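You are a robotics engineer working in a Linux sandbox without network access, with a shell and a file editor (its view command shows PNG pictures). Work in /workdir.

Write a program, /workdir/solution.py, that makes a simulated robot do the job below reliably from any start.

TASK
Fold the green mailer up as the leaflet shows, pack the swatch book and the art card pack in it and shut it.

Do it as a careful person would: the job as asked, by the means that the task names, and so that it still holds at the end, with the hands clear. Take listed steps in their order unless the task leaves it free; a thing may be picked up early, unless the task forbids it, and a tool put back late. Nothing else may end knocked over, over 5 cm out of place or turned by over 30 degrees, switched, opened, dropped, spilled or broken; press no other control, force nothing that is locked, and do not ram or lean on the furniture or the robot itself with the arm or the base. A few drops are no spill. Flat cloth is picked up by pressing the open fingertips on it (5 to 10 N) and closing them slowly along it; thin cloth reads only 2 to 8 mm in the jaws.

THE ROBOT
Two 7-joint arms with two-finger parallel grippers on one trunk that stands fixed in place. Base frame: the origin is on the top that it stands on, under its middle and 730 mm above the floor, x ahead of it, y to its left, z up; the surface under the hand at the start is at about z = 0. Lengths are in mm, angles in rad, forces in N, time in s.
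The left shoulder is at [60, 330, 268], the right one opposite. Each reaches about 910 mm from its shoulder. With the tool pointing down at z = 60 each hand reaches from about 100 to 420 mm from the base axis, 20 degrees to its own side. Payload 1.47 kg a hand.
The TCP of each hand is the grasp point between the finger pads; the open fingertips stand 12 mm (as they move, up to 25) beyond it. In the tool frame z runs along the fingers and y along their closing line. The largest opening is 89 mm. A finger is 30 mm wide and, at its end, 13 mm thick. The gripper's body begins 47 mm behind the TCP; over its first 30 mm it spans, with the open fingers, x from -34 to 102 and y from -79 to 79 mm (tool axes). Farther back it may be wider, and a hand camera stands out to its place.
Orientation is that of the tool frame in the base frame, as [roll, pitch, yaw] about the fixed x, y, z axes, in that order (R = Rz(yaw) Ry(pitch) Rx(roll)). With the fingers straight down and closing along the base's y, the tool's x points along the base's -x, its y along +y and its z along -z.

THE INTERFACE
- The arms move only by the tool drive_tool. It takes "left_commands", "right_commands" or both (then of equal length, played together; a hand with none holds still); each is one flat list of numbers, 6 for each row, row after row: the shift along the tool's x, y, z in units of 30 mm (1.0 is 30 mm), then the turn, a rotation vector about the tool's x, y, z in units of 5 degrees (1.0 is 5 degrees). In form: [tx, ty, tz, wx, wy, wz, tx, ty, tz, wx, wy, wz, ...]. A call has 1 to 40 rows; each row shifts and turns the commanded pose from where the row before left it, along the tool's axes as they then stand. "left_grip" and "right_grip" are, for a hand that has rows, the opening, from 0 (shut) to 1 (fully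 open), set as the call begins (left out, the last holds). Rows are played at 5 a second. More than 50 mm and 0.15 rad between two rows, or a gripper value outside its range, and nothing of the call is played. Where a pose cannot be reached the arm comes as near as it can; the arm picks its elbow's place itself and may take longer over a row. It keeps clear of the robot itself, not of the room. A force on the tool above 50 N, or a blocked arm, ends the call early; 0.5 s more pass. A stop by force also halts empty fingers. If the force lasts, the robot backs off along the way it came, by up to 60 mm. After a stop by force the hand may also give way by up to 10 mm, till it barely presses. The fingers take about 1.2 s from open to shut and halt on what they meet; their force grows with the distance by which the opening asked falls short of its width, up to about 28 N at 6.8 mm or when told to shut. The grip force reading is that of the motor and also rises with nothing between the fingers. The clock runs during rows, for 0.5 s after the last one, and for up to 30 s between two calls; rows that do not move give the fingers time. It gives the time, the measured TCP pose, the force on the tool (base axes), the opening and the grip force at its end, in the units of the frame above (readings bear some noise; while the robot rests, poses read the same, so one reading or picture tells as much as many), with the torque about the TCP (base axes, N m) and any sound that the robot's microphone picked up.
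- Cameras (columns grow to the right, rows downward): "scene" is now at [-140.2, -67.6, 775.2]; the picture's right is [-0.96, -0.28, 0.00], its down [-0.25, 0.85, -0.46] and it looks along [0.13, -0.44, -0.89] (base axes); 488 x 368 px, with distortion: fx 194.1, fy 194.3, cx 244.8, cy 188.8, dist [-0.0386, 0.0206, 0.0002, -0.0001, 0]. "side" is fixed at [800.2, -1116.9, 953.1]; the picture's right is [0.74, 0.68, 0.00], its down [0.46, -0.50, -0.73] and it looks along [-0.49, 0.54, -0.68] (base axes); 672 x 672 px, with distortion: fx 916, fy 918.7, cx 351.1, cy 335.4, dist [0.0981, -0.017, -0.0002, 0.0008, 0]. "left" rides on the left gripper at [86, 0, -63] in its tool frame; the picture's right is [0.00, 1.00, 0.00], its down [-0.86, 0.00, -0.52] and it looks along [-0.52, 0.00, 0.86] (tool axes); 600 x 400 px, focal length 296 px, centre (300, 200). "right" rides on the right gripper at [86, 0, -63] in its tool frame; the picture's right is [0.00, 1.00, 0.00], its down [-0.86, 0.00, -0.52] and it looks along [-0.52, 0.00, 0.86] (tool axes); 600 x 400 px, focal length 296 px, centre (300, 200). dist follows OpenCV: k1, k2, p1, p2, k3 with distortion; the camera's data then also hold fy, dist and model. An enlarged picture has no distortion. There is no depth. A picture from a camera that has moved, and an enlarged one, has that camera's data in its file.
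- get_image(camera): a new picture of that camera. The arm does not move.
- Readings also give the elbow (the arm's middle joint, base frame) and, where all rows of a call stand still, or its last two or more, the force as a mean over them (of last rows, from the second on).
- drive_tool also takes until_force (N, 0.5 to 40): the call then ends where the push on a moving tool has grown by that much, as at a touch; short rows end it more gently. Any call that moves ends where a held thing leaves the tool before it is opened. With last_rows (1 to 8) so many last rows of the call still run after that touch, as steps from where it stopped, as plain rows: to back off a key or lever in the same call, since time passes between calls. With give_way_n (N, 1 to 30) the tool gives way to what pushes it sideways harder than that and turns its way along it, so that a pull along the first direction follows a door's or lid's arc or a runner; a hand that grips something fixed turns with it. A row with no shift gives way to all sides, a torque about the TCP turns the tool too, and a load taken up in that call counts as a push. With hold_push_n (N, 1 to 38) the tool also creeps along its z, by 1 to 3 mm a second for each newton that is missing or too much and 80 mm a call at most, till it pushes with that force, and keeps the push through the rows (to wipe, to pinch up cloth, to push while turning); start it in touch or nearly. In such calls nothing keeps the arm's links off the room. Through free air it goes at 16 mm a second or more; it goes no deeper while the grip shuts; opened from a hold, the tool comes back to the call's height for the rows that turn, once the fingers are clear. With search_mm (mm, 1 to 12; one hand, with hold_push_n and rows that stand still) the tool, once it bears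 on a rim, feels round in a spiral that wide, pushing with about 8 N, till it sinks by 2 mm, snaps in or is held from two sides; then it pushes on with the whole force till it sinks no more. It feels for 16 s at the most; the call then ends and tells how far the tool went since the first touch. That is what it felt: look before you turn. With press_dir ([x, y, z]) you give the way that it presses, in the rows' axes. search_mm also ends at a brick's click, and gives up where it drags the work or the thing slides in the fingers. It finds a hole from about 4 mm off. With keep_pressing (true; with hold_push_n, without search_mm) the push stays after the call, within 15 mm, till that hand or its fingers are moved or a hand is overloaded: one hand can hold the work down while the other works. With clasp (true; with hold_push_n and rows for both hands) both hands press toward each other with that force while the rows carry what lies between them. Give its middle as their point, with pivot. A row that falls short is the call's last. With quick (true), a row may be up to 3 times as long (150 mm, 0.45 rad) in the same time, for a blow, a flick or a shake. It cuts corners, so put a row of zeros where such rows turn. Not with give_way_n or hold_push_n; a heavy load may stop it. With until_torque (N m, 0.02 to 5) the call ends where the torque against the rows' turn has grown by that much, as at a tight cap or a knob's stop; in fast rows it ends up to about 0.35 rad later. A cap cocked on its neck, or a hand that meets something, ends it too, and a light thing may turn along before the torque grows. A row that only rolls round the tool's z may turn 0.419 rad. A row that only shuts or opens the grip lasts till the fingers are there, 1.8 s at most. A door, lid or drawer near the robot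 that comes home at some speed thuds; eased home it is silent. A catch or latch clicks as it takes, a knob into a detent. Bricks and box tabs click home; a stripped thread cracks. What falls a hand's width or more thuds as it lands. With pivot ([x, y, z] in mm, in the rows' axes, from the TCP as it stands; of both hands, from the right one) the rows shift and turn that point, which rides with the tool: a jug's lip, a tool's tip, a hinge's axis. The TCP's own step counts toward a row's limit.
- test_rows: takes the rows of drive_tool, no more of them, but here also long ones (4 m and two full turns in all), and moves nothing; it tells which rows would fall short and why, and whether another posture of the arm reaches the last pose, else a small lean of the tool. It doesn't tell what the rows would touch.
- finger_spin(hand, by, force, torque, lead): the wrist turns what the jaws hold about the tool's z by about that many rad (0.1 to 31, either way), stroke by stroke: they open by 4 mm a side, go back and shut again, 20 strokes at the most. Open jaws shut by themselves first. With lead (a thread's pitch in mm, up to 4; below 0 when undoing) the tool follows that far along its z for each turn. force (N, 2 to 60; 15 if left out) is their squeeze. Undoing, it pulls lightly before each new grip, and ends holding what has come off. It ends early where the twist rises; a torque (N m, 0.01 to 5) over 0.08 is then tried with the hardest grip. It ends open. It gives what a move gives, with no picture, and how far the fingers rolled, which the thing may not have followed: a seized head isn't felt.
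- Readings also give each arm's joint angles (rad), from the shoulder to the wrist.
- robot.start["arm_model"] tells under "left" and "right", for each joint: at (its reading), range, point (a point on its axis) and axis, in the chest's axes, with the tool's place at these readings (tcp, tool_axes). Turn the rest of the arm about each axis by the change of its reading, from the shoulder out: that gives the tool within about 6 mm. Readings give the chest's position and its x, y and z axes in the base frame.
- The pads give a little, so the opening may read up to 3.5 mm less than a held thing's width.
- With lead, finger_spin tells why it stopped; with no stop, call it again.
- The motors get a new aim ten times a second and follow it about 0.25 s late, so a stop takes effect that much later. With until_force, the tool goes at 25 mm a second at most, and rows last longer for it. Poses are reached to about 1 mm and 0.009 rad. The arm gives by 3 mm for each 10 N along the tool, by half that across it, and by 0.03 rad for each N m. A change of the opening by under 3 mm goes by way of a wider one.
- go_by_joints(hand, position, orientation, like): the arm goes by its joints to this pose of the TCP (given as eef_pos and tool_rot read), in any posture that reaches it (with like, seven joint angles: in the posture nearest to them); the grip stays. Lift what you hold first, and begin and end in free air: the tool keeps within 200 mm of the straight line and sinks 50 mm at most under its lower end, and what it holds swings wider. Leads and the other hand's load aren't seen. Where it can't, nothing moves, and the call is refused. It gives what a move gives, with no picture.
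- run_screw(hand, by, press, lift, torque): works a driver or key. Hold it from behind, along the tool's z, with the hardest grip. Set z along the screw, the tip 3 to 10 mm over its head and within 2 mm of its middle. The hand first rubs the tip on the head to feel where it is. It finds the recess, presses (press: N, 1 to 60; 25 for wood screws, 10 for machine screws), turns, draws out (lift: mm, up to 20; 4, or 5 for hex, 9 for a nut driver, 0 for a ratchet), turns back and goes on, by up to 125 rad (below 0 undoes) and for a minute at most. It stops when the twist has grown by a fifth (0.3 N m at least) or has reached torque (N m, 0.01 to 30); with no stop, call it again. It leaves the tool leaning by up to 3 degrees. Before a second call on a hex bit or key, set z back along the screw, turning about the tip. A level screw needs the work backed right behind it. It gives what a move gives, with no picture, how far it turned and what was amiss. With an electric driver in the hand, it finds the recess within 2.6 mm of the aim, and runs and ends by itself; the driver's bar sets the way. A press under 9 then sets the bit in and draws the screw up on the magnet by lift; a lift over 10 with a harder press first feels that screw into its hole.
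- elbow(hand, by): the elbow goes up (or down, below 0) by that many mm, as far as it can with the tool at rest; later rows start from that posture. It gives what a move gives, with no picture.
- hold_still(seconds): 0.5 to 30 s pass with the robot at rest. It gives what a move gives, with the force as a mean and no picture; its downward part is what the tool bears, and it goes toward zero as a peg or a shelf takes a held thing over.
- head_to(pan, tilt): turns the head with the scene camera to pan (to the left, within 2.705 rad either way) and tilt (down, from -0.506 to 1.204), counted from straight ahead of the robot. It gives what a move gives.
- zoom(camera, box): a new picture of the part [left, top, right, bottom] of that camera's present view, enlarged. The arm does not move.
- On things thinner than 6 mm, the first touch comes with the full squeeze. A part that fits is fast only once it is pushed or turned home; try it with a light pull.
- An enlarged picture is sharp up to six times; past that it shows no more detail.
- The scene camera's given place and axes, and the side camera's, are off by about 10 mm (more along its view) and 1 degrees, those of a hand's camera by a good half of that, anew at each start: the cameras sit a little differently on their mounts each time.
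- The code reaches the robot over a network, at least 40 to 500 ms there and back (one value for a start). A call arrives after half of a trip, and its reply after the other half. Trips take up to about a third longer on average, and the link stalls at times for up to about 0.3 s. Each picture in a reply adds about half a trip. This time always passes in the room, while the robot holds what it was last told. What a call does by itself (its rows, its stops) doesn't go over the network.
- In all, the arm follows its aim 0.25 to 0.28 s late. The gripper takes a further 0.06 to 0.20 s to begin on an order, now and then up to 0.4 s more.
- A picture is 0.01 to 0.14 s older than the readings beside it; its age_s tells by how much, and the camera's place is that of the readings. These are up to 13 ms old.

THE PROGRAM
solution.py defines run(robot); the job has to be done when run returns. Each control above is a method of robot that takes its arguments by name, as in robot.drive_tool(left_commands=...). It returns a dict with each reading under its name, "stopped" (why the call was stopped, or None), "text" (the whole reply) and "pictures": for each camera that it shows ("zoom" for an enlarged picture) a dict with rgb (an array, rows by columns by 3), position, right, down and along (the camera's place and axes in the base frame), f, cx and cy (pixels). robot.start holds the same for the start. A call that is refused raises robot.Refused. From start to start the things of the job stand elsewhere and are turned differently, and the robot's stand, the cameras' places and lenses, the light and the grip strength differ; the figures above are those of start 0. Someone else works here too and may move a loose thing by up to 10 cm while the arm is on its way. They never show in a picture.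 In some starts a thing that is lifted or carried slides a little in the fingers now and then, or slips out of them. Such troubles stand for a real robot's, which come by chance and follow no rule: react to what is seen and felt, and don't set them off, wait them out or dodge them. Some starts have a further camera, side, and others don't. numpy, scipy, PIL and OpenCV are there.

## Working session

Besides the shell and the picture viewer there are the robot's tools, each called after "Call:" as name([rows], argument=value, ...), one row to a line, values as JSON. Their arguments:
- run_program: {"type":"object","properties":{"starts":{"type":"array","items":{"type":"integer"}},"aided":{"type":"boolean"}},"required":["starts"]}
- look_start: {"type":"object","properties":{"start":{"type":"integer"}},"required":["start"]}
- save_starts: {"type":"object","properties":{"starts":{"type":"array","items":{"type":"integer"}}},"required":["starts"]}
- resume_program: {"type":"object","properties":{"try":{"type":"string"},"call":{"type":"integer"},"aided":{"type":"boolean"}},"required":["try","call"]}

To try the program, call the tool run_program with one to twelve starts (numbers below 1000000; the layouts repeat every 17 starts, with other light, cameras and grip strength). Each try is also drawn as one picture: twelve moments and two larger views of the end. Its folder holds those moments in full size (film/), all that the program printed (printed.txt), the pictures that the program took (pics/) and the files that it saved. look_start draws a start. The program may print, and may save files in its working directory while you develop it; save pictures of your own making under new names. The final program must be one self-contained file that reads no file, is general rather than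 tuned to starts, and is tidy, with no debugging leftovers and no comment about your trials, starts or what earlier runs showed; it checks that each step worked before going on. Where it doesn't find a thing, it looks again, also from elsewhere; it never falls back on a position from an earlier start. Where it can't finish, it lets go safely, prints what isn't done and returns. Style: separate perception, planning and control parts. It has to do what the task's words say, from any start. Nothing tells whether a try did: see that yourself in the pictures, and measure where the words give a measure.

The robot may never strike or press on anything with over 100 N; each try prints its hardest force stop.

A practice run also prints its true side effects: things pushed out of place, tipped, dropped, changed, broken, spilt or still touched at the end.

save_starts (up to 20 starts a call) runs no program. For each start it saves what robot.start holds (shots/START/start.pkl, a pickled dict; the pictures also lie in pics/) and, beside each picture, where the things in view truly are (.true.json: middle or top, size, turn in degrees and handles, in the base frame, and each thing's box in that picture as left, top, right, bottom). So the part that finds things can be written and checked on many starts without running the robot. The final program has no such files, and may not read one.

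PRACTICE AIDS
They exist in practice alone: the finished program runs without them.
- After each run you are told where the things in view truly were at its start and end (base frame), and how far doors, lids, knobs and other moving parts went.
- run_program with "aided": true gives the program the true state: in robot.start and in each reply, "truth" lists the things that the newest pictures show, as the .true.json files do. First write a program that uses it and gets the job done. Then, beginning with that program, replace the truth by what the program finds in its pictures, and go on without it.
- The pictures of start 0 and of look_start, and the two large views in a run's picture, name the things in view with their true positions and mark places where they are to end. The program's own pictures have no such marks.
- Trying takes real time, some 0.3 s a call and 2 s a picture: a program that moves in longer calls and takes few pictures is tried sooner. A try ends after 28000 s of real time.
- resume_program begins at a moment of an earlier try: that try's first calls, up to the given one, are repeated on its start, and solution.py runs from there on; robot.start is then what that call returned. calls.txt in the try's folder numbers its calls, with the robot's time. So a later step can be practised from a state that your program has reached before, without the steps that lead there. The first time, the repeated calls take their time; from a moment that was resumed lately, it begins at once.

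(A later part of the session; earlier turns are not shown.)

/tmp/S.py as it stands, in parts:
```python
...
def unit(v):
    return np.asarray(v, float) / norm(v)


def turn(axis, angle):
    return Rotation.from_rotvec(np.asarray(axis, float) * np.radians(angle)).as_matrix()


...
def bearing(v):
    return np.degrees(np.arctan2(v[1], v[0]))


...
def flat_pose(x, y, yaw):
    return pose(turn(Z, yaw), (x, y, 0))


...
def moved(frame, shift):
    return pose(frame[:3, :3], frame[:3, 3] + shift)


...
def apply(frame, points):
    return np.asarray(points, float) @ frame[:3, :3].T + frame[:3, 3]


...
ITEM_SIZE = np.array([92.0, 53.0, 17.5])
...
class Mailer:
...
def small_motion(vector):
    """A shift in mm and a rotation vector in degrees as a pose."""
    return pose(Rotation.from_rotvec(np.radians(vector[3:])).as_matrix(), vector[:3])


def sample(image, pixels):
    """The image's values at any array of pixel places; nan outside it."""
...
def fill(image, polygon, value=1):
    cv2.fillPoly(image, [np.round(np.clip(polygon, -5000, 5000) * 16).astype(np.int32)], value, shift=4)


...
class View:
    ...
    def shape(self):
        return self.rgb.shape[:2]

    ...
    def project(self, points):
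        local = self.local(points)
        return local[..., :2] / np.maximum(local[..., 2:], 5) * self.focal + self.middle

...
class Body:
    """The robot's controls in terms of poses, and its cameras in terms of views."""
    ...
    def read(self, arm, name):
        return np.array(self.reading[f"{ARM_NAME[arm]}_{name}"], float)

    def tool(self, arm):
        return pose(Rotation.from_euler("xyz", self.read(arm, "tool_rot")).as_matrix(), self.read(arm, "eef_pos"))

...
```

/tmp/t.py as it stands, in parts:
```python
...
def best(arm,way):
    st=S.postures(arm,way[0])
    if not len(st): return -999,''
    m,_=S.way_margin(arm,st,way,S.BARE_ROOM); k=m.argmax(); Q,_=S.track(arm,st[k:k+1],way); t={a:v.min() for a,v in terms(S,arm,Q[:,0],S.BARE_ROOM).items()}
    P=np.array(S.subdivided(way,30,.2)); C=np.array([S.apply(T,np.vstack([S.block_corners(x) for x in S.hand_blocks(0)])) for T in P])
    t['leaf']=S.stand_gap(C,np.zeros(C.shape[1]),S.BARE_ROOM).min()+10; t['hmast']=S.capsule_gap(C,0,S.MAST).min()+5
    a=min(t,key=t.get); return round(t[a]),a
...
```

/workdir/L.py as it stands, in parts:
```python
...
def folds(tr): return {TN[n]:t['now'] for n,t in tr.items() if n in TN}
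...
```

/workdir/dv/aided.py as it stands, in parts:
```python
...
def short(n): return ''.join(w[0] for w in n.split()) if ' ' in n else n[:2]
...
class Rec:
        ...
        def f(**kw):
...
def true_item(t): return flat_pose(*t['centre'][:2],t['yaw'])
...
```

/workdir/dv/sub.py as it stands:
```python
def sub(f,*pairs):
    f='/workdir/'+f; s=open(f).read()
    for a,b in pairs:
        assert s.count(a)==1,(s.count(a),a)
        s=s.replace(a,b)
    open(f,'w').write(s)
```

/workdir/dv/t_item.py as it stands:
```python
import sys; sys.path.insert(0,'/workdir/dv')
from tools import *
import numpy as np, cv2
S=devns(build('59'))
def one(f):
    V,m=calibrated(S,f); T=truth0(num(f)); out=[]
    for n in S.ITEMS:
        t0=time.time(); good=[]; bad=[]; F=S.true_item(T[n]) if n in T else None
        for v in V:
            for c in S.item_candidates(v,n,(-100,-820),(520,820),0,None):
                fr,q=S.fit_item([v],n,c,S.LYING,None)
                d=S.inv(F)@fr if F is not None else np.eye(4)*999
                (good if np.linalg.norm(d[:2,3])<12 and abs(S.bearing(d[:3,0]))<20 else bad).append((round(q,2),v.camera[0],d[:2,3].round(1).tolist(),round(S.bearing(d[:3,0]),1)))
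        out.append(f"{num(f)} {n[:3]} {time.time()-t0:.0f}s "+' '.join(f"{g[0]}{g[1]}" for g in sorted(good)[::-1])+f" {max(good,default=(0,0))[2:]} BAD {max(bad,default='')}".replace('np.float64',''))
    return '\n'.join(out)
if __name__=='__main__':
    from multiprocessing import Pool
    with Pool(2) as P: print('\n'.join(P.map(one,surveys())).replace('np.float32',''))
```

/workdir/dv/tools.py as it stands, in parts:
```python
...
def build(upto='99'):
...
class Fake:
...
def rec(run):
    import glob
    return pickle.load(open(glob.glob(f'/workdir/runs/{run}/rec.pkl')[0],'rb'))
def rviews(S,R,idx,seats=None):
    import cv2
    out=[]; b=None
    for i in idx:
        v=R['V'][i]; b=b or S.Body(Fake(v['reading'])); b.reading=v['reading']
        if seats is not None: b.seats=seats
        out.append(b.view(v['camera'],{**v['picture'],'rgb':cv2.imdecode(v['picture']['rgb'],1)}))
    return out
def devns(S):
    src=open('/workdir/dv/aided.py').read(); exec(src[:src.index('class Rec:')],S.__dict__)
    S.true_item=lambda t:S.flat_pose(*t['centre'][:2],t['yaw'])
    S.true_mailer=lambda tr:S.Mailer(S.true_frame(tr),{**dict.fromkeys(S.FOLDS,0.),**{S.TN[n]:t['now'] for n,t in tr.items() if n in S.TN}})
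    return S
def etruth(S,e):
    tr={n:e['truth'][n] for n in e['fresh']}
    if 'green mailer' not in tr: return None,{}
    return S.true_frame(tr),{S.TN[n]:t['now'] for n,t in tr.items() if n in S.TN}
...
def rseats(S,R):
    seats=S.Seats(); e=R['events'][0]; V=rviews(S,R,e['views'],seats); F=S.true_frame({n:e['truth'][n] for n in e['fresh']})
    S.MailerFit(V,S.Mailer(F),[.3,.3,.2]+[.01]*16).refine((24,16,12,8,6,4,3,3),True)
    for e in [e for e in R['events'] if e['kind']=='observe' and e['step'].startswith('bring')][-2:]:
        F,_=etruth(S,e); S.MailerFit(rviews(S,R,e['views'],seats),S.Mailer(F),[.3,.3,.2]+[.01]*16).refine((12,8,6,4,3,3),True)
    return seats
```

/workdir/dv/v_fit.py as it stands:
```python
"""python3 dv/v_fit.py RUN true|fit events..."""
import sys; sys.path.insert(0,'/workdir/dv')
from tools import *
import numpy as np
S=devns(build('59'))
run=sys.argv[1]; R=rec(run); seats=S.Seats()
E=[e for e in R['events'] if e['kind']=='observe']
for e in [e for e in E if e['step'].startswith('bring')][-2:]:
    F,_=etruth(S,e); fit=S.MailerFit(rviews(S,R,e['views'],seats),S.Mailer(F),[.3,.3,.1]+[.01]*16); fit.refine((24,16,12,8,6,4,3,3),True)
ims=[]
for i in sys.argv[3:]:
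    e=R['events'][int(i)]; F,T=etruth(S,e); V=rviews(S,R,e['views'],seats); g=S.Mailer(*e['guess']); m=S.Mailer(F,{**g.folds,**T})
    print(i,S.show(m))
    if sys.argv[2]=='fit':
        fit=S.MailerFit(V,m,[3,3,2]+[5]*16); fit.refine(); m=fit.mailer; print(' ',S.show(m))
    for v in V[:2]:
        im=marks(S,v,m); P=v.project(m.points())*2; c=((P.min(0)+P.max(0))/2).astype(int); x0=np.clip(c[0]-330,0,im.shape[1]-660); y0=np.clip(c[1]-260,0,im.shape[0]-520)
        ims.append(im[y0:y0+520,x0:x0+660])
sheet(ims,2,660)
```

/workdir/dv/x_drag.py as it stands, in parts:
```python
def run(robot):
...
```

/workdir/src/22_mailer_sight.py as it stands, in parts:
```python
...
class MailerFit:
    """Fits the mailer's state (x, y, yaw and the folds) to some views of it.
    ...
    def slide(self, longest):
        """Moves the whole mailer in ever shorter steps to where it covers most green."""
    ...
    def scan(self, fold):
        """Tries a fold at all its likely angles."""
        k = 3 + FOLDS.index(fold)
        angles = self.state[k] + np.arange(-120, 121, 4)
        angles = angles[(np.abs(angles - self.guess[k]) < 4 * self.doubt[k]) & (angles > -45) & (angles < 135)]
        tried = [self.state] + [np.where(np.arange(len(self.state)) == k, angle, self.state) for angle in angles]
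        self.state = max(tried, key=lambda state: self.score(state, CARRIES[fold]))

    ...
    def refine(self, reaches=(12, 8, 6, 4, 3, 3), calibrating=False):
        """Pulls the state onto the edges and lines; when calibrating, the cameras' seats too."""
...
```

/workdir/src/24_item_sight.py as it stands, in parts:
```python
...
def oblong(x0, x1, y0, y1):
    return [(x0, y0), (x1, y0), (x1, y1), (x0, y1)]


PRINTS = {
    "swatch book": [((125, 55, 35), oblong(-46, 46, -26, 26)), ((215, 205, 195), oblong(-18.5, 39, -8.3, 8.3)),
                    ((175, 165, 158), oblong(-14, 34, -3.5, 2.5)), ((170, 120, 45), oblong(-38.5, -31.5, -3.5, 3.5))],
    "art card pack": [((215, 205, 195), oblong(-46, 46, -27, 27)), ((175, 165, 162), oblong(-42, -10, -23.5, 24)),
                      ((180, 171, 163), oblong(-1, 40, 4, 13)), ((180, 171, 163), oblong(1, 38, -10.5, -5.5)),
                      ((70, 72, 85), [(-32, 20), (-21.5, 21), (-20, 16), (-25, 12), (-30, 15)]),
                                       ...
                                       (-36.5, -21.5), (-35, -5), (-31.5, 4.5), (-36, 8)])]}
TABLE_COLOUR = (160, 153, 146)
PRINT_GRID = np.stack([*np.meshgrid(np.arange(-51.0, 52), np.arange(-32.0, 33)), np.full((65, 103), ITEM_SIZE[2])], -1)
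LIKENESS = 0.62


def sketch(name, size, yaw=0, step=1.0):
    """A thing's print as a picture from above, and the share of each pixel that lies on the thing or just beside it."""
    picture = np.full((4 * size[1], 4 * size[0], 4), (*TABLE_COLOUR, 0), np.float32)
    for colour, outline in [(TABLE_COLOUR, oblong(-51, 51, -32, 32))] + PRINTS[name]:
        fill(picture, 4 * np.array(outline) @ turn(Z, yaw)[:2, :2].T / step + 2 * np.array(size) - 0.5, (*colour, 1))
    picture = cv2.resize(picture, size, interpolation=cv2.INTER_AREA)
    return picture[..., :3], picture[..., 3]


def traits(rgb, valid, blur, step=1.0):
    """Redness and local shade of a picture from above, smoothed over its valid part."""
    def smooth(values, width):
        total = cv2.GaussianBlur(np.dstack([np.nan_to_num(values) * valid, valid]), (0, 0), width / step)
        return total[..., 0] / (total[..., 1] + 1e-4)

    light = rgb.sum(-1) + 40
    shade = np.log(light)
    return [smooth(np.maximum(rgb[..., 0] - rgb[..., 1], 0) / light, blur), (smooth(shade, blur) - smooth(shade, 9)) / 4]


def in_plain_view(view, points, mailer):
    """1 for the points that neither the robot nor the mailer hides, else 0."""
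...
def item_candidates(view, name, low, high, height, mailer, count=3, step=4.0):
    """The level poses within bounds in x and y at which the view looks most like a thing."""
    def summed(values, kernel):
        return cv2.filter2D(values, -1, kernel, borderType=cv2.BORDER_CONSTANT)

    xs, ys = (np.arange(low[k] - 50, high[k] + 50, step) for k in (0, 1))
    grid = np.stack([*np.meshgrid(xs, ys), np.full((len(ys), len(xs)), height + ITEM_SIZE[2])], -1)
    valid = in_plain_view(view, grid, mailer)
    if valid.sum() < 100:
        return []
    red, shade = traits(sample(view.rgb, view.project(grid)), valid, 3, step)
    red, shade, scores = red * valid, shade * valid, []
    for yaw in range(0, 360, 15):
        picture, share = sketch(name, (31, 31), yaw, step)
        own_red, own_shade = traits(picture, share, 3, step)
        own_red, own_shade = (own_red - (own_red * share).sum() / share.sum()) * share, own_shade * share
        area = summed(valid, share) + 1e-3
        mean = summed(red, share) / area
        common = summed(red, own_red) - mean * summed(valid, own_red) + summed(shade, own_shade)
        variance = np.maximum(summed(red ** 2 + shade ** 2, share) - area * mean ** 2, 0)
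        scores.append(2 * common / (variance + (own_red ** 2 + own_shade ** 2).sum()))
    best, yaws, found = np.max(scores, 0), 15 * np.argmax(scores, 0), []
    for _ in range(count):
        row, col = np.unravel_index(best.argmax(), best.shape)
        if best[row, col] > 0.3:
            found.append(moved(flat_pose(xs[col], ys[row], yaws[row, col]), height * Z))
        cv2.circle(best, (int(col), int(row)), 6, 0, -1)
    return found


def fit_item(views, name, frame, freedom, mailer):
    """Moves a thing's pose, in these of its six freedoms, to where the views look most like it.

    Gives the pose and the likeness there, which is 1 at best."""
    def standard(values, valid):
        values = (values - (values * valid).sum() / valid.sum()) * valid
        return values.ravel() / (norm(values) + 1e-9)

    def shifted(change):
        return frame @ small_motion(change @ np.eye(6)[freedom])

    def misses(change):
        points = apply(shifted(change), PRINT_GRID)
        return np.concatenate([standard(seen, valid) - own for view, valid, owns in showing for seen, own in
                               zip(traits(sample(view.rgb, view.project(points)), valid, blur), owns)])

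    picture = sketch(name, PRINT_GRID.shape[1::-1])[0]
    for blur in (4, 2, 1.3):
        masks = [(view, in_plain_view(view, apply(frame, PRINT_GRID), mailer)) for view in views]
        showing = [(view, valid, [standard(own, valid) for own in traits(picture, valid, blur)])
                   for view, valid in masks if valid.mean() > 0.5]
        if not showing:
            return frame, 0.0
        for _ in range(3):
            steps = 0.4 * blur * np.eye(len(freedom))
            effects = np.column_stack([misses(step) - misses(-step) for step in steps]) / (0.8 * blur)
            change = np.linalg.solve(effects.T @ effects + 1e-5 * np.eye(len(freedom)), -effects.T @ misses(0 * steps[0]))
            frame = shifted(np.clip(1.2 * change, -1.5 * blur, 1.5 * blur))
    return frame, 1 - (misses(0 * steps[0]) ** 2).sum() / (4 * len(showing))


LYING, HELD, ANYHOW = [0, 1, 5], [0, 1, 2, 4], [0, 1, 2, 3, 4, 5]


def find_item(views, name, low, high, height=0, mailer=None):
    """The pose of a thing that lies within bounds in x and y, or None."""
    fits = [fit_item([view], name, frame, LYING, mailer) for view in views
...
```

```bash
cd /workdir && export OMP_NUM_THREADS=1 OPENBLAS_NUM_THREADS=1 && python3 - <<'E'
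import sys; sys.path.insert(0,'dv')
from sub import sub
s=open('src/24_item_sight.py').read()
a=s.index('def sketch'); b=s.index('def traits')
s=s[:a]+'''def sketch(name, size, yaw=0, step=1.0, eye=1e4 * Z):
    """A thing as it looks from `eye`, drawn in the plane of its top, and each pixel's share of it and its margin."""
    top = np.array(PRINTS[name][0][1], np.float32)
    bottom = top + (eye[:2] - top) * ITEM_SIZE[2] / max(eye[2], 30)
    sides = cv2.convexHull(np.vstack([top, bottom]).astype(np.float32))[:, 0]
    picture = np.full((4 * size[1], 4 * size[0], 4), (*TABLE_COLOUR, 0), np.float32)
    for colour, outline in [(TABLE_COLOUR, oblong(-51, 51, -32, 32)), (SIDE_COLOURS[name], sides)] + PRINTS[name]:
        fill(picture, 4 * np.array(outline) @ turn(Z, yaw)[:2, :2].T / step + 2 * np.array(size) - 0.5, (*colour, 1))
    picture = cv2.resize(picture, size, interpolation=cv2.INTER_AREA)
    return picture[..., :3], picture[..., 3]


'''+s[b:]
a=s.index('def fit_item'); b=s.index('LYING, HELD')
s=s[:a]+'''def fit_item(views, name, frame, freedom, mailer):
    """Moves a thing's pose, in these of its six freedoms, to where the views look most like it.

    Gives the pose and the likeness there, which is 1 at best."""
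    def centred(rgb, valid):
        return [((trait - np.average(trait, weights=valid)) * valid).ravel() for trait in traits(rgb, valid, blur)]

    def shifted(change):
        return frame @ small_motion(change @ np.eye(6)[freedom])

    def misses(change):
        points = apply(shifted(change), PRINT_GRID)
        return np.concatenate([seen / max(norm(seen), 0.4 * norm(own)) - unit(own) for view, valid, owns in showing
                               for seen, own in zip(centred(sample(view.rgb, view.project(points)), valid), owns)])

    for blur in (4, 2, 1.3):
        showing = []
        for view in views:
            valid = in_plain_view(view, apply(frame, PRINT_GRID), mailer)
            if valid.mean() > 0.5:
                picture = sketch(name, valid.shape[::-1], eye=apply(inv(frame), view.place))[0]
                showing.append((view, valid, centred(picture, valid)))
        if not showing:
            return frame, 0.0
        steps = 0.4 * blur * np.eye(len(freedom))
        for _ in range(3):
            effects = np.column_stack([misses(step) - misses(-step) for step in steps]) / (0.8 * blur)
            change = np.linalg.solve(effects.T @ effects + 1e-5 * np.eye(len(steps)), -effects.T @ misses(0 * steps[0]))
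            frame = shifted(np.clip(1.2 * change, -1.5 * blur, 1.5 * blur))
        likeness = 1 - np.mean(misses(0 * steps[0]) ** 2) * valid.size / 2
        if likeness < 0.5:
            break
    return frame, likeness


'''+s[b:]
s=s.replace("TABLE_COLOUR = (160, 153, 146)\n",'SIDE_COLOURS = {"swatch book": (48, 42, 28), "art card pack": (150, 138, 118)}\nTABLE_COLOUR = (160, 153, 146)\n')
open('src/24_item_sight.py','w').write(s)
sub('dv/t_item.py',("(round(q,2),","(round(float(q),2),"))
E
python3 dv/t_item.py
```

```text
15 swa 6s 0.88s 0.84l ([-0.3, 0.3], (-0.4)) BAD (0.64, 's', [18.6, 0.2], (179.8))
15 art 9s 0.93l 0.91r 0.9s ([0.7, -0.1], (-0.1)) BAD (0.73, 's', [-360.6, 145.6], (-99.7))
17 swa 5s 0.91s 0.86r ([-2.4, -0.5], (-0.3)) BAD (0.47, 'r', [25.5, 1.5], (-0.6))
17 art 9s 0.93r 0.9s 0.89l ([-0.7, 1.2], (0.3)) BAD (0.66, 's', [-549.0, 156.7], (101.4))
18 swa 5s 0.94r ([0.6, 0.7], (-0.1)) BAD (0.48, 'r', [23.2, 1.1], (0.8))
18 art 8s 0.94r 0.93s 0.93l 0.91s ([0.4, 0.3], (0.5)) BAD (0.65, 's', [-52.9, -7.6], (179.6))
19 swa 5s 0.84r 0.0s ([-0.4, 1.1], (-0.5)) BAD (0.59, 'r', [17.9, 0.9], (179.8))
19 art 8s 0.93r 0.92l 0.91s 0.89s ([-1.4, -2.0], (0.2)) BAD (0.65, 'l', [-53.2, -10.8], (-177.9))
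20 swa 6s 0.91r ([2.4, -1.5], (-0.2)) BAD (0.69, 'r', [23.0, -1.5], (179.7))
20 art 9s 0.92l 0.9r 0.88s ([-1.8, 0.5], (-0.8)) BAD (0.64, 'r', [-552.9, -292.3], (-87.8))
21 swa 10s 0.92r 0.59r ([1.5, 1.5], (0.2)) BAD (0.43, 'r', [31.9, 2.3], (0.4))
21 art 14s 0.93r 0.91l ([0.1, 0.6], (0.1)) BAD (0.61, 'r', [-51.7, -2.7], (176.5))
22 swa 6s 0.91s 0.9s 0.9r ([-0.5, -2.4], (0.8)) BAD (0.67, 'r', [16.7, -2.6], (179.5))
22 art 11s 0.95l 0.94s 0.92s ([-0.6, -0.9], (-0.3)) BAD (0.65, 's', [-52.5, -6.4], (178.8))
23 swa 11s 0.93r 0.87l 0.72s 0.71l ([0.3, 0.2], (0.6)) BAD (0.75, 'l', [19.5, -1.5], (-179.9))
23 art 18s 0.93r 0.91s 0.91s ([-1.3, 2.6], (0.2)) BAD (0.62, 'l', [191.0, 104.3], (141.2))
24 swa 12s 0.91r ([0.6, -1.8], (0.1)) BAD (0.65, 'r', [20.2, -1.7], (-179.9))
24 art 10s 0.93r 0.92l 0.9s ([-0.6, -2.0], (-0.5)) BAD (0.63, 's', [-51.6, -11.0], (-176.9))
25 swa 7s 0.88r ([0.3, -1.8], (0.3)) BAD (0.65, 'r', [19.4, -1.6], (-179.8))
25 art 15s 0.93l 0.9r 0.89s 0.89s ([-0.3, -1.3], (0.1)) BAD (0.64, 'r', [-51.7, -12.6], (-174.2))
26 swa 9s 0.9r ([1.0, 0.5], (-0.4)) BAD (0.69, 'r', [18.9, 0.4], (179.3))
26 art 12s 0.93l 0.92r 0.87s ([-1.3, 0.1], (-0.5)) BAD (0.67, 'r', [-9.1, 13.9], (30.2))
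```

```bash
cd /workdir && export OMP_NUM_THREADS=1 OPENBLAS_NUM_THREADS=1 && sed -i 's/^LIKENESS = 0.62/LIKENESS = 0.78/' src/24_item_sight.py && cat > dv/t_item2.py <<'E'
import sys; sys.path.insert(0,'/workdir/dv')
from tools import *
import numpy as np, cv2
S=devns(build('59'))
def one(run):
    R=rec(run); seats=rseats(S,R); out=[]
    for i,e in enumerate(R['events']):
        m=S.Mailer(*e['guess']) if e['guess'] else None
        if e['kind'] in('item','held'): names=[e['name']]
        elif e['kind']=='observe' and e['step'].startswith('pack') and e['packed']: names=list(e['packed'])
        else: continue
        V=rviews(S,R,e['views'],seats)
        for n in names:
            if n not in e['fresh']: continue
            t=e['truth'][n]; F=S.moved(S.true_item(t),(t['centre'][2]-8.75)*S.Z); t0=time.time()
            if e['kind']=='held':
                b=S.Body(Fake(R['V'][e['views'][0]]['reading'])); g=b.tool(e['arm'])@S.inv(e['holding'])
                fr,q=max((S.fit_item(V,n,g@S.flat_pose(0,0,a),S.HELD,None) for a in(0,180)),key=lambda f:f[1]); bad=0
            else:
                h=3*(F[2,3]>2); c=F[:2,3]
                fits=sorted((S.fit_item([v],n,f,S.LYING,m) for v in V for f in S.item_candidates(v,n,c-110,c+110,h,m)),key=lambda f:-f[1])+[(F*0,0)]
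                fr,q=fits[0]; bad=max(q for f,q in fits if np.linalg.norm((f-F)[:2,3])>8)
            f6,q6=S.fit_item(V,n,fr,S.ANYHOW,m if e['kind']!='held' else None); d=S.inv(F)@fr; d6=S.inv(F)@f6
            out.append(f"{run[4:]} {i:2} {e['kind'][:4]} {n[:3]} z{F[2,3]:.0f} {q:.2f} bad{bad:.2f} {d[:3,3].round(1)} {S.bearing(d[:3,0]):.1f} | {q6:.2f} {d6[:3,3].round(1)} tilt {np.degrees(d6[:2,2]).round()} {time.time()-t0:.1f}s")
    return '\n'.join(out)
if __name__=='__main__':
    from multiprocessing import Pool
    with Pool(2) as P: print('\n'.join(P.map(one,sys.argv[1:])))
E
python3 dv/t_item2.py 076_start6 076_start5 076_start0 076_start15
```

```text
start6  1 item art z0 0.87 bad0.60 [-0.3  0.7 -0.2] -0.3 | 0.87 [0.6 1.4 0.3] tilt [-7. -3.] 2.5s
start6  2 item art z0 0.88 bad0.61 [-0.1  0.3 -0.2] -0.1 | 0.88 [0.5 0.9 1. ] tilt [-5. -3.] 3.2s
start6  3 held art z30 0.90 bad0.00 [ 0.4 -1.7 -1.5] -0.5 | 0.90 [ 0.4 -1.6 -1.6] tilt [ 3. -1.] 1.6s
start6  4 item art z0 0.87 bad0.64 [ 2.  -1.  -0.2] 0.1 | 0.90 [ 0.  -5.2 -8.7] tilt [ 3. 13.] 2.0s
start6 25 item swa z0 0.86 bad0.69 [-1.4  1.6 -0.2] -0.3 | 0.86 [-2.8  0.5  2.1] tilt [ 0. -0.] 1.8s
start6 26 item swa z0 0.83 bad0.71 [-0.9  2.1 -0.2] -0.6 | 0.85 [-2.3  2.7  1.4] tilt [-1. -4.] 2.6s
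start6 27 held swa z83 0.69 bad0.00 [-12.4   1.1   7.8] -0.5 | 0.79 [-9.9 -2.   6.4] tilt [ 3. 10.] 1.3s
start6 28 item swa z3 0.53 bad0.48 [ 0.9  0.6 -0.2] 0.1 | 0.53 [ 2.8  4.3 -2.8] tilt [  0. -12.] 2.2s
start6 29 obse swa z3 0.71 bad0.64 [ 1.3  1.1 -0.2] 0.5 | 0.65 [1.5 1.9 0.1] tilt [ 1. -3.] 3.8s
start6 30 item art z0 0.88 bad0.68 [ 0.5 -2.3 -0.2] 0.4 | 0.90 [  9.4  -5.1 -13.5] tilt [-7.  4.] 2.0s
start6 31 item art z0 0.88 bad0.66 [ 0.7 -2.7 -0.2] 0.2 | 0.89 [ 8.2 -4.8 -7.3] tilt [-4.  1.] 2.2s
start6 32 held art z81 0.80 bad0.00 [ 9.7 -2.9 -6.9] 0.1 | 0.80 [11.2 -3.4 -8.4] tilt [-3.  1.] 1.0s
start6 33 item art z3 0.72 bad0.53 [ 0.2 -2.6 -0.2] 0.0 | 0.74 [ 6.5 -2.7 -9.6] tilt [-7. -1.] 1.6s
start6 34 obse swa z3 0.64 bad0.58 [ 1.   2.  -0.2] 1.1 | 0.63 [0.7 1.9 1.2] tilt [ 0. -3.] 3.2s
start6 34 obse art z3 0.79 bad0.57 [-0.3 -1.6 -0.2] -2.1 | 0.79 [-1.1 -0.3 -3.4] tilt [4. 2.] 4.1s
start5  1 item art z0 0.88 bad0.66 [ 0.2  0.2 -0.2] -0.4 | 0.89 [ -4.9   0.9 -13. ] tilt [ 4. -9.] 2.1s
start5  2 item art z0 0.90 bad0.67 [ 0.8  0.5 -0.2] -0.2 | 0.90 [-4.   0.4 -6.6] tilt [ 2. -2.] 3.5s
start5  3 held art z29 0.90 bad0.00 [2.1 0.5 1. ] -0.0 | 0.91 [1.6 1.2 0.5] tilt [ 1. -4.] 1.2s
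start5  4 item art z0 0.87 bad0.66 [-0.4  0.8 -0.2] -0.1 | 0.88 [ -3.2  -2.7 -14.6] tilt [2. 7.] 3.0s
start5  5 item swa z0 0.92 bad0.51 [-0.3  0.1 -0.2] -0.2 | 0.91 [-3.4  0.5  7.5] tilt [6. 0.] 3.3s
start5  6 item swa z0 0.94 bad0.54 [-0.6  0.1 -0.2] -0.4 | 0.94 [-0.1  0.3 -1. ] tilt [-0. -1.] 2.5s
start5  7 held swa z30 0.92 bad0.00 [ 0.4 -0.3 -0.6] -0.1 | 0.92 [ 0.4  0.1 -0.5] tilt [ 2. -1.] 1.4s
start5  8 item swa z0 0.92 bad0.53 [ 0.1  0.2 -0.2] 0.1 | 0.91 [-0.8 -0.5  2.1] tilt [3. 3.] 1.9s
start5 42 item swa z0 0.93 bad0.52 [ 0.3  0.2 -0.2] 0.1 | 0.94 [ 0.6  0.5 -0.5] tilt [ 1. -1.] 1.9s
start5 43 item swa z0 0.94 bad0.55 [-0.1  0.3 -0.2] 0.2 | 0.94 [ 2.1  0.2 -2.5] tilt [-1.  0.] 1.6s
start5 44 held swa z82 0.76 bad0.00 [-7.  -0.5  4.3] -0.1 | 0.76 [-7.5 -0.6  4.6] tilt [ 3. -1.] 1.5s
start5 45 item swa z3 0.56 bad0.54 [ 1.1  0.1 -0.2] -2.6 | 0.61 [ 11.2   1.  -14.8] tilt [-7. -1.] 2.1s
start5 46 obse swa z3 0.77 bad0.72 [ 1.4  0.1 -0.2] -0.0 | 0.72 [ 1.7  0.5 -0.4] tilt [-2. -1.] 3.4s
start5 47 item art z0 0.88 bad0.62 [ 0.1 -1.4 -0.2] -0.2 | 0.90 [ 14.6  -4.6 -15.7] tilt [-5.  3.] 1.9s
start5 48 item art z0 0.89 bad0.64 [-0.2 -1.3 -0.2] 0.3 | 0.90 [ 6.2 -3.  -6.5] tilt [-3.  2.] 2.0s
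start5 49 held art z82 0.76 bad0.00 [ 8.8 -1.4 -6.6] 0.2 | 0.77 [ 8.8  0.2 -6.7] tilt [-2. -2.] 0.9s
start5 50 item art z3 0.75 bad0.49 [ 0.3 -0.4 -0.2] 0.0 | 0.78 [  7.8  -1.5 -12.6] tilt [-6. -1.] 1.5s
start5 51 obse swa z3 0.67 bad0.63 [ 1.3  1.1 -0.2] -1.1 | 0.66 [1.5 1.5 0.1] tilt [-1. -3.] 3.4s
start5 51 obse art z3 0.81 bad0.54 [ 0.1 -0.2 -0.2] -0.2 | 0.78 [-1.3  0.4 -2.2] tilt [4. 0.] 3.7s
start0  1 item art z0 0.92 bad0.64 [ 0.9  0.8 -0.2] -0.0 | 0.91 [ 4.2  0.2 -6.1] tilt [-2.  2.] 1.9s
start0  2 item art z0 0.90 bad0.59 [ 1.4  1.1 -0.2] 0.3 | 0.89 [ 3.3  2.3 -2.9] tilt [ 0. -2.] 1.9s
start0  5 item art z0 0.90 bad0.46 [ 0.8 -1.2 -0.2] -0.7 | 0.90 [-0.2 -1.6 -3.9] tilt [3. 4.] 1.4s
start0  6 item art z0 0.89 bad0.67 [ 0.8 -1.5 -0.2] -0.2 | 0.90 [ 5.9 -1.6 -6. ] tilt [-3. -1.] 1.8s
start15  1 item art z0 0.94 bad0.67 [ 0.8 -0.  -0.2] 0.3 | 0.94 [-4.3 -0.2 -7. ] tilt [ 3. -1.] 1.5s
start15  2 item art z0 0.92 bad0.69 [ 1.2 -0.1 -0.2] 0.3 | 0.92 [-0.6 -0.1 -1.6] tilt [ 1. -1.] 1.7s
start15  3 held art z30 0.88 bad0.00 [-1.7 -0.6 -0.2] -0.3 | 0.88 [-2.6 -0.5 -0.7] tilt [ 0. -0.] 0.9s
start15  4 item art z0 0.89 bad0.65 [-0.5  0.1 -0.2] -0.1 | 0.88 [-15.7  -0.5 -14.5] tilt [3. 2.] 2.4s
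```

```bash
cd /workdir && export OMP_NUM_THREADS=1 OPENBLAS_NUM_THREADS=1 && python3 - <<'E'
import sys; sys.path.insert(0,'dv')
from sub import sub
sub('src/24_item_sight.py',
("def sketch(name, size, yaw=0, step=1.0, eye=1e4 * Z):","def sketch(name, size, yaw=0, step=1.0, eye=1e4 * Z, ground=TABLE_COLOUR):"),
("[(TABLE_COLOUR, oblong(-51, 51, -32, 32)), (SIDE","[(ground, oblong(-53, 53, -34, 34)), (SIDE"),
("""                picture = sketch(name, valid.shape[::-1], eye=apply(inv(frame), view.place))[0]
                showing.append((view, valid, centred(picture, valid)))""",
"""                showing.append((view, valid, centred(sketch_like(view, name, frame, valid), valid)))"""),
("def fit_item(",'''def sketch_like(view, name, frame, valid):
    """The sketch of a thing as a view would show it, on ground of the colour that is seen round it."""
    draw = partial(sketch, name, valid.shape[::-1], eye=apply(inv(frame), view.place))
    seen, picture = sample(view.rgb, view.project(apply(frame, PRINT_GRID))), draw()[0]
    is_top = (np.abs(PRINT_GRID) < ITEM_SIZE / 2)[..., :2].all(-1) & (valid > 0)
    is_ground = (picture == TABLE_COLOUR).all(-1) & (valid > 0)
    if min(is_top.sum(), is_ground.sum()) < 50:
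        return picture
    gain = picture[is_top].mean() / (seen[is_top].mean() + 1)
    return draw(ground=(gain * np.median(seen[is_ground], 0)).tolist())[0]


def fit_item('''),
("smooth(np.maximum(rgb[..., 0] - rgb[..., 1], 0) / light, blur)","smooth(np.maximum((rgb[..., 0] - rgb[..., 1]) / light, floor), blur)"),
("def traits(rgb, valid, blur, step=1.0):","def traits(rgb, valid, blur, step=1.0, floor=-0.1):"),
("view.project(grid)), valid, 3, step)","view.project(grid)), valid, 3, step, 0)"))
sub('dv/t_item2.py',("        V=rviews(S,R,e['views'],seats)\n","        if not e['step'].startswith('pack') and e['kind']!='held': continue\n        V=rviews(S,R,e['views'],seats)\n"))
E
python3 dv/t_item2.py 076_start6 076_start5
```

```text
start6  3 held art z30 0.88 bad0.00 [-3.9 -2.3 -6.5] -0.5 | 0.88 [-6.1 -2.6 -8.4] tilt [4. 0.] 1.7s
start6 25 item swa z0 0.87 bad0.69 [-1.4  1.6 -0.2] -0.2 | 0.88 [-1.4  1.8 -0. ] tilt [-0. -1.] 3.7s
start6 26 item swa z0 0.87 bad0.72 [-1.1  2.  -0.2] -0.4 | 0.88 [-1.8  2.7  0.6] tilt [-1. -3.] 2.7s
start6 27 held swa z83 0.73 bad0.00 [-2.6  1.1  0.8] -0.5 | 0.82 [-1.6 -1.6  1.3] tilt [ 1. 10.] 1.6s
start6 28 item swa z3 0.74 bad0.73 [-0.3  0.3 -0.2] -0.2 | 0.81 [1.9 0.3 1.1] tilt [ 9. -0.] 2.7s
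start6 29 obse swa z3 0.82 bad0.68 [ 0.8  1.1 -0.2] 0.3 | 0.81 [-0.1  0.   1.2] tilt [2. 1.] 4.6s
start6 30 item art z0 0.93 bad0.70 [ 0.6 -2.3 -0.2] 0.4 | 0.93 [ 4.5 -2.1 -6.2] tilt [-4. -2.] 3.4s
start6 31 item art z0 0.90 bad0.69 [ 0.7 -2.7 -0.2] 0.3 | 0.90 [ 5.3 -3.  -4.4] tilt [-2. -1.] 2.6s
start6 32 held art z81 0.88 bad0.00 [ 2.2 -2.3 -1.5] 0.1 | 0.88 [ 2.2 -2.  -1.6] tilt [-1. -1.] 1.3s
start6 33 item art z3 0.88 bad0.50 [ 0.5 -2.6 -0.2] 0.1 | 0.88 [ 2.1 -2.5 -3.1] tilt [ 0. -1.] 2.0s
start6 34 obse swa z3 0.80 bad0.67 [ 0.3 -1.4 -0.2] -0.0 | 0.76 [-0.7 -1.2  1.5] tilt [2. 4.] 3.6s
start6 34 obse art z3 0.90 bad0.68 [-0.3  0.1 -0.2] 0.1 | 0.89 [-0.6 -0.4  0.3] tilt [ 1. -0.] 4.8s
start5  3 held art z29 0.88 bad0.00 [-2.3  0.2 -3.7] -0.0 | 0.87 [-10.1   0.6 -11.6] tilt [8. 0.] 1.1s
start5  7 held swa z30 0.92 bad0.00 [ 1.7 -0.5 -2.6] -0.1 | 0.92 [ 2.9 -0.6 -4.4] tilt [-2.  0.] 1.3s
start5 42 item swa z0 0.94 bad0.54 [ 0.4  0.2 -0.2] 0.0 | 0.95 [ 0.5  0.3 -0.5] tilt [ 1. -0.] 2.8s
start5 43 item swa z0 0.94 bad0.55 [-0.1  0.2 -0.2] 0.2 | 0.95 [ 0.3  0.4 -0.5] tilt [ 1. -0.] 4.2s
start5 44 held swa z82 0.90 bad0.00 [ 2.9 -0.3 -2.3] -0.1 | 0.89 [ 3.3 -0.5 -2.5] tilt [-1.  1.] 2.4s
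start5 45 item swa z3 0.84 bad0.73 [ 0.7 -0.2 -0.2] -0.2 | 0.84 [ 2.2  0.  -2.3] tilt [ 0. -1.] 2.8s
start5 46 obse swa z3 0.90 bad0.74 [ 0.8  0.2 -0.2] 0.0 | 0.90 [ 0.  -0.3  0.4] tilt [0. 1.] 5.0s
start5 47 item art z0 0.89 bad0.64 [ 0.1 -1.3 -0.2] 0.2 | 0.90 [ 13.5  -4.1 -14.6] tilt [-4.  1.] 2.3s
start5 48 item art z0 0.87 bad0.62 [-0.1 -1.3 -0.2] 0.1 | 0.89 [ 8.6 -4.2 -8.4] tilt [-4.  4.] 2.6s
start5 49 held art z82 0.89 bad0.00 [ 4.  -0.1 -2.7] 0.2 | 0.89 [ 3.8 -0.2 -2.6] tilt [-1.  0.] 1.5s
start5 50 item art z3 0.92 bad0.47 [ 0.3 -0.4 -0.2] 0.2 | 0.93 [ 3.4 -0.2 -4.9] tilt [-0. -1.] 2.1s
start5 51 obse swa z3 0.90 bad0.72 [ 0.4  0.8 -0.2] 0.1 | 0.89 [-0.3 -0.5  1.1] tilt [0. 3.] 5.2s
start5 51 obse art z3 0.92 bad0.49 [ 0.7 -0.8 -0.2] 0.1 | 0.90 [ 0.1 -0.4  0.2] tilt [1. 1.] 4.3s
```

```bash
cd /workdir && export OMP_NUM_THREADS=1 OPENBLAS_NUM_THREADS=1 && python3 - <<'E'
import sys; sys.path.insert(0,'dv')
from sub import sub
sub('src/24_item_sight.py',("LYING, HELD, ANYHOW = [0, 1, 5], [0, 1, 2, 4], [0, 1, 2, 3, 4, 5]\n\n\n",""),
("LIKENESS = 0.78\n","LIKENESS = 0.78\nLYING, HELD, ANYHOW = [0, 1, 5], [0, 1, 3, 4], [0, 1, 2, 3, 4, 5]\n"))
E
cat > dv/t_fit.py <<'E'
import sys,os; sys.path.insert(0,'/workdir/dv')
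from tools import *
import numpy as np
S=devns(build('59')); exec(os.environ.get('SET',''),S.__dict__)
def one(run):
    R=rec(run); seats=rseats(S,R); out=[]
    E=[e for e in R['events'] if e['kind']=='observe' and not e['step'].startswith('bring')]
    last=dict.fromkeys(S.FOLDS,0.)
    for e in E:
        F,T=etruth(S,e)
        if F is None: continue
        g=S.Mailer(e['guess'][0],{**last,**{n:e['guess'][1][n] for n in e['changed']}}); t0=time.time(); V=rviews(S,R,e['views'],seats)
        covers=[S.apply(g.frame@f,S.ITEM_POINTS) for f in e['packed'].values()]
        d=e['drift']; ch=set(e['changed'])|({'back ear left','back ear right','lid'} if e['step'].startswith('stand') else set())
        doubt=[d,d,d/2]+[25 if d>30 else 15 if n in ch else 3 for n in S.FOLDS]
        fit=S.MailerFit(V,g,doubt,covers)
        if d>6: fit.slide(d/2)
        for k in range(1+(d>30)):
            for n in S.FOLDS:
                if n in ch or d>30: fit.scan(n)
            fit.refine()
        m=fit.mailer; dp=S.inv(F)@m.frame; last=m.folds
        errs=' '.join(f"{S.short(n)}{T[n]:.0f}{m.folds[n]-T[n]:+.0f}" for i,n in enumerate(S.FOLDS) if n in T and abs(m.folds[n]-T[n])>(3 if n in('back','lid') else 5))
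        if errs or np.abs(dp[:2,3]).max()>1.5 or fit.support<.8: out.append(f"{run} {R['events'].index(e):2} {e['step'][:14]:14} d{d} s{fit.support:.2f} {dp[0,3]:4.1f} {dp[1,3]:4.1f} {S.bearing(dp[:3,0]):4.1f} {errs} {time.time()-t0:.0f}s")
    return out
if __name__=='__main__':
    from multiprocessing import Pool
    with Pool(2) as P:
        for o in P.map(one,sys.argv[1:],1): print('\n'.join(o))
E
python3 dv/t_fit.py 076_start5 076_start6 076_start7 076_start15 075_start5 075_start6 074_start3 074_start6
```

```text
076_start5 34 roll the right d6 s0.85  0.4  0.0 -0.0 li1-5 wr1+8 tr93-21 ir86-11 1s
076_start5 35 fold the left  d6 s0.90 -0.1  0.2  0.0 li1-6 tu1-11 wl0+6 wr1+8 tr93-21 ir86-11 1s
076_start5 36 fold the left  d6 s0.89 -0.1 -0.5 -0.1 li1-4 tu1-11 wr1+7 tr93-21 ir86-11 1s
076_start5 37 fold the left  d6 s0.93 -0.0 -0.0 -0.1 tr93-21 ir87-11 1s
076_start5 38 raise the left d6 s0.95  0.1  0.0  0.0 tr93-21 ir87-11 1s
076_start5 39 raise the left d6 s0.94  0.4 -0.1  0.0 tr93-21 ir87-11 1s
076_start5 40 roll the left  d6 s0.94  0.5 -0.0 -0.0 tl94-23 il86-11 tr93-21 ir87-11 1s
076_start5 41 pack the swatc d6 s0.92  0.1  0.2  0.0 tl94-22 il86-11 tr93-20 1s
076_start5 46 pack the swatc d6 s0.97  0.0 -0.0  0.0 tl94-22 il86-10 tr93-20 1s
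076_start5 51 pack the art c d6 s0.96  0.5 -0.0  0.1 tl94-22 il86-10 tr93-20 0s
076_start5 52 fold the tuck  d6 s0.88  1.0  0.4 -0.3 tl94-22 il86-10 tr93-20 ir87-11 1s
076_start5 53 fold the tuck  d6 s0.95  0.6  0.4 -0.1 tl94-22 il86-10 tr93-20 ir87-11 1s
076_start5 54 fold the right d6 s0.92  2.0 -0.0 -0.3 tl93-21 il86-10 tr92-20 ir87-11 0s
076_start5 55 fold the left  d6 s0.96 -0.2  0.0 -0.1 tl93-21 il86-10 tr92-20 1s
076_start5 56 fold the left  d6 s0.95 -0.4 -0.0 -0.2 tl93-21 il86-10 tr92-20 ir87-11 1s
076_start5 57 fold the left  d6 s0.95 -0.2  0.3 -0.3 tl93-21 il86-10 tr92-20 ir87-11 1s
076_start5 58 shut the lid   d6 s0.90 -0.1 -0.6  0.3 tl93-21 il86-10 tr92-19 1s
076_start5 59 shut the lid   d15 s0.91 -0.3 -1.1  0.1 tl93-21 il86-10 tr92-18 1s
076_start5 60 press the lid  d6 s0.89 -0.2 -0.8 -0.2 li90-4 tl93-22 il86-11 tr92-17 1s
076_start6 17 roll the right d6 s0.85  0.4 -0.1 -0.1 li6-7 ber90-6 wr1+9 tr91-13 ir88-6 1s
076_start6 18 fold the left  d6 s0.89  0.1 -0.3  0.0 li5-8 tu1-12 wl0+7 ber89-6 wr1+9 tr91-13 ir88-6 1s
076_start6 19 fold the left  d6 s0.79 -0.1 -0.8  0.1 li5-7 tu1-14 wr1+11 tr91-13 ir88-6 1s
076_start6 20 fold the left  d6 s0.90 -0.1  0.1 -0.1 wr1+5 tr91-12 ir89-6 1s
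076_start6 21 raise the left d6 s0.94 -0.1 -0.2 -0.0 tr91-12 ir89-6 1s
076_start6 22 raise the left d6 s0.90  0.3  0.1 -0.1 tr91-12 ir89-6 1s
076_start6 23 roll the left  d6 s0.90  0.1  0.0 -0.2 tl92-24 il87-14 tr91-12 ir89-6 1s
076_start6 24 pack the swatc d6 s0.85 -0.4 -0.3  0.1 tu1-40 tl92-23 il87-14 tr91-12 ir89-6 1s
076_start6 29 pack the swatc d6 s0.85 -0.3 -0.1 -0.0 tu1-41 tl92-24 il87-14 tr91-12 ir89-6 0s
076_start6 34 pack the art c d6 s0.82 -0.1 -0.2 -0.0 tu1-41 tl92-24 il87-14 tr91-12 ir89-6 0s
076_start6 35 fold the tuck  d6 s0.82  0.3  0.0 -0.3 tl92-24 il87-14 tr91-12 ir89-6 0s
076_start6 36 fold the tuck  d6 s0.87  0.3  0.3 -0.1 tl92-23 il87-14 tr90-12 ir89-6 1s
076_start6 37 fold the right d6 s0.95  1.7  0.0 -0.3 tl92-23 il87-14 tr90-12 ir89-6 0s
076_start6 38 fold the left  d6 s0.88  0.1 -0.2 -0.1 tl92-23 il87-14 tr90-12 ir89-5 1s
076_start6 39 fold the left  d6 s0.92 -0.4  0.0 -0.1 ba90-3 li-1+4 tl92-23 il87-14 tr90-12 ir89-5 0s
076_start6 40 fold the left  d6 s0.96 -0.3  0.3 -0.1 tl92-23 il88-14 tr90-11 ir89-5 0s
076_start6 41 shut the lid   d6 s0.88 -0.3 -0.0 -0.1 tl92-23 il88-14 fer90+5 tr90-11 1s
076_start6 42 shut the lid   d15 s0.93 -0.1 -0.7 -0.1 tl92-23 il88-14 fer89+5 tr90-11 2s
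076_start6 43 press the lid  d6 s0.93 -0.3 -0.8  0.1 li91-6 tl92-22 il88-13 fer89+6 tr90-11 1s


075_start5 18 fold the right d6 s0.76  1.7 -0.0 -0.2 li1+10 1s
075_start5 19 roll the right d6 s0.99  1.5  0.1 -0.1 li1+4 1s
075_start5 20 roll the right d6 s0.97 -0.5 -0.1 -0.2 ba80-4 li0+6 2s
075_start5 22 roll the right d40 s0.97  0.2 -0.1 -0.1 tr32-11 ir70+12 23s
075_start5 23 roll the right d6 s0.96  0.3  0.2 -0.1 ir70+13 1s
075_start5 24 roll the right d6 s0.64  3.2 -1.1  0.0 or51+10 2s
075_start6 11 fold the right d6 s0.59  0.6  0.4 -0.1 ba73-4 li0+12 1s
075_start6 12 roll the right d6 s0.92 -0.5 -0.4 -0.1 li0+3 1s
075_start6 13 roll the right d6 s0.89 -1.0 -0.1 -0.1 ba77-5 2s
075_start6 15 roll the right d40 s0.92 -0.0  0.3 -0.0 tr31-12 ir68+13 20s
075_start6 17 roll the right d6 s0.68 -0.1  0.1  0.1  2s
074_start3 14 fold the left  d6 s0.77 -0.3  0.1  0.0 li5+9 1s
074_start3 15 roll the left  d6 s0.97 -0.7  0.0 -0.1 li5+4 1s
074_start3 17 roll the left  d40 s0.98 -0.1 -0.3  0.2 li5+3 16s
074_start6 12 fold the right d6 s0.61  1.5  0.2 -0.2 ba74-5 li1+13 2s
074_start6 13 roll the right d6 s0.95  0.0 -0.2 -0.0 li1+3 1s
074_start6 16 roll the right d6 s0.63 -0.2 -0.0 -0.0  1s
```

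```bash
cd /workdir && export OMP_NUM_THREADS=1 OPENBLAS_NUM_THREADS=1 && sed -i 's/^E=\[e for e in R.*$/seats=rseats(S,R); E=[]/' dv/v_fit.py && python3 dv/v_fit.py 074_start6 true 12 && cp v/m.png v/m1.png && python3 dv/v_fit.py 076_start6 true 24 && python3 -c "
from PIL import Image
a,b=Image.open('v/m1.png'),Image.open('v/m.png'); c=Image.new('RGB',(a.width,a.height+b.height)); c.paste(a,(0,0)); c.paste(b,(0,a.height)); c.save('v/m.png')"
```

```text
12 (224,-26,128) fr88 ba74 bel-16 ber82 fer88
24 (235,-0,90) fr84 ba85 li5 bel90 fel89 ol90 tl92 il87 ber89 fer89 or90 tr91 ir89
```

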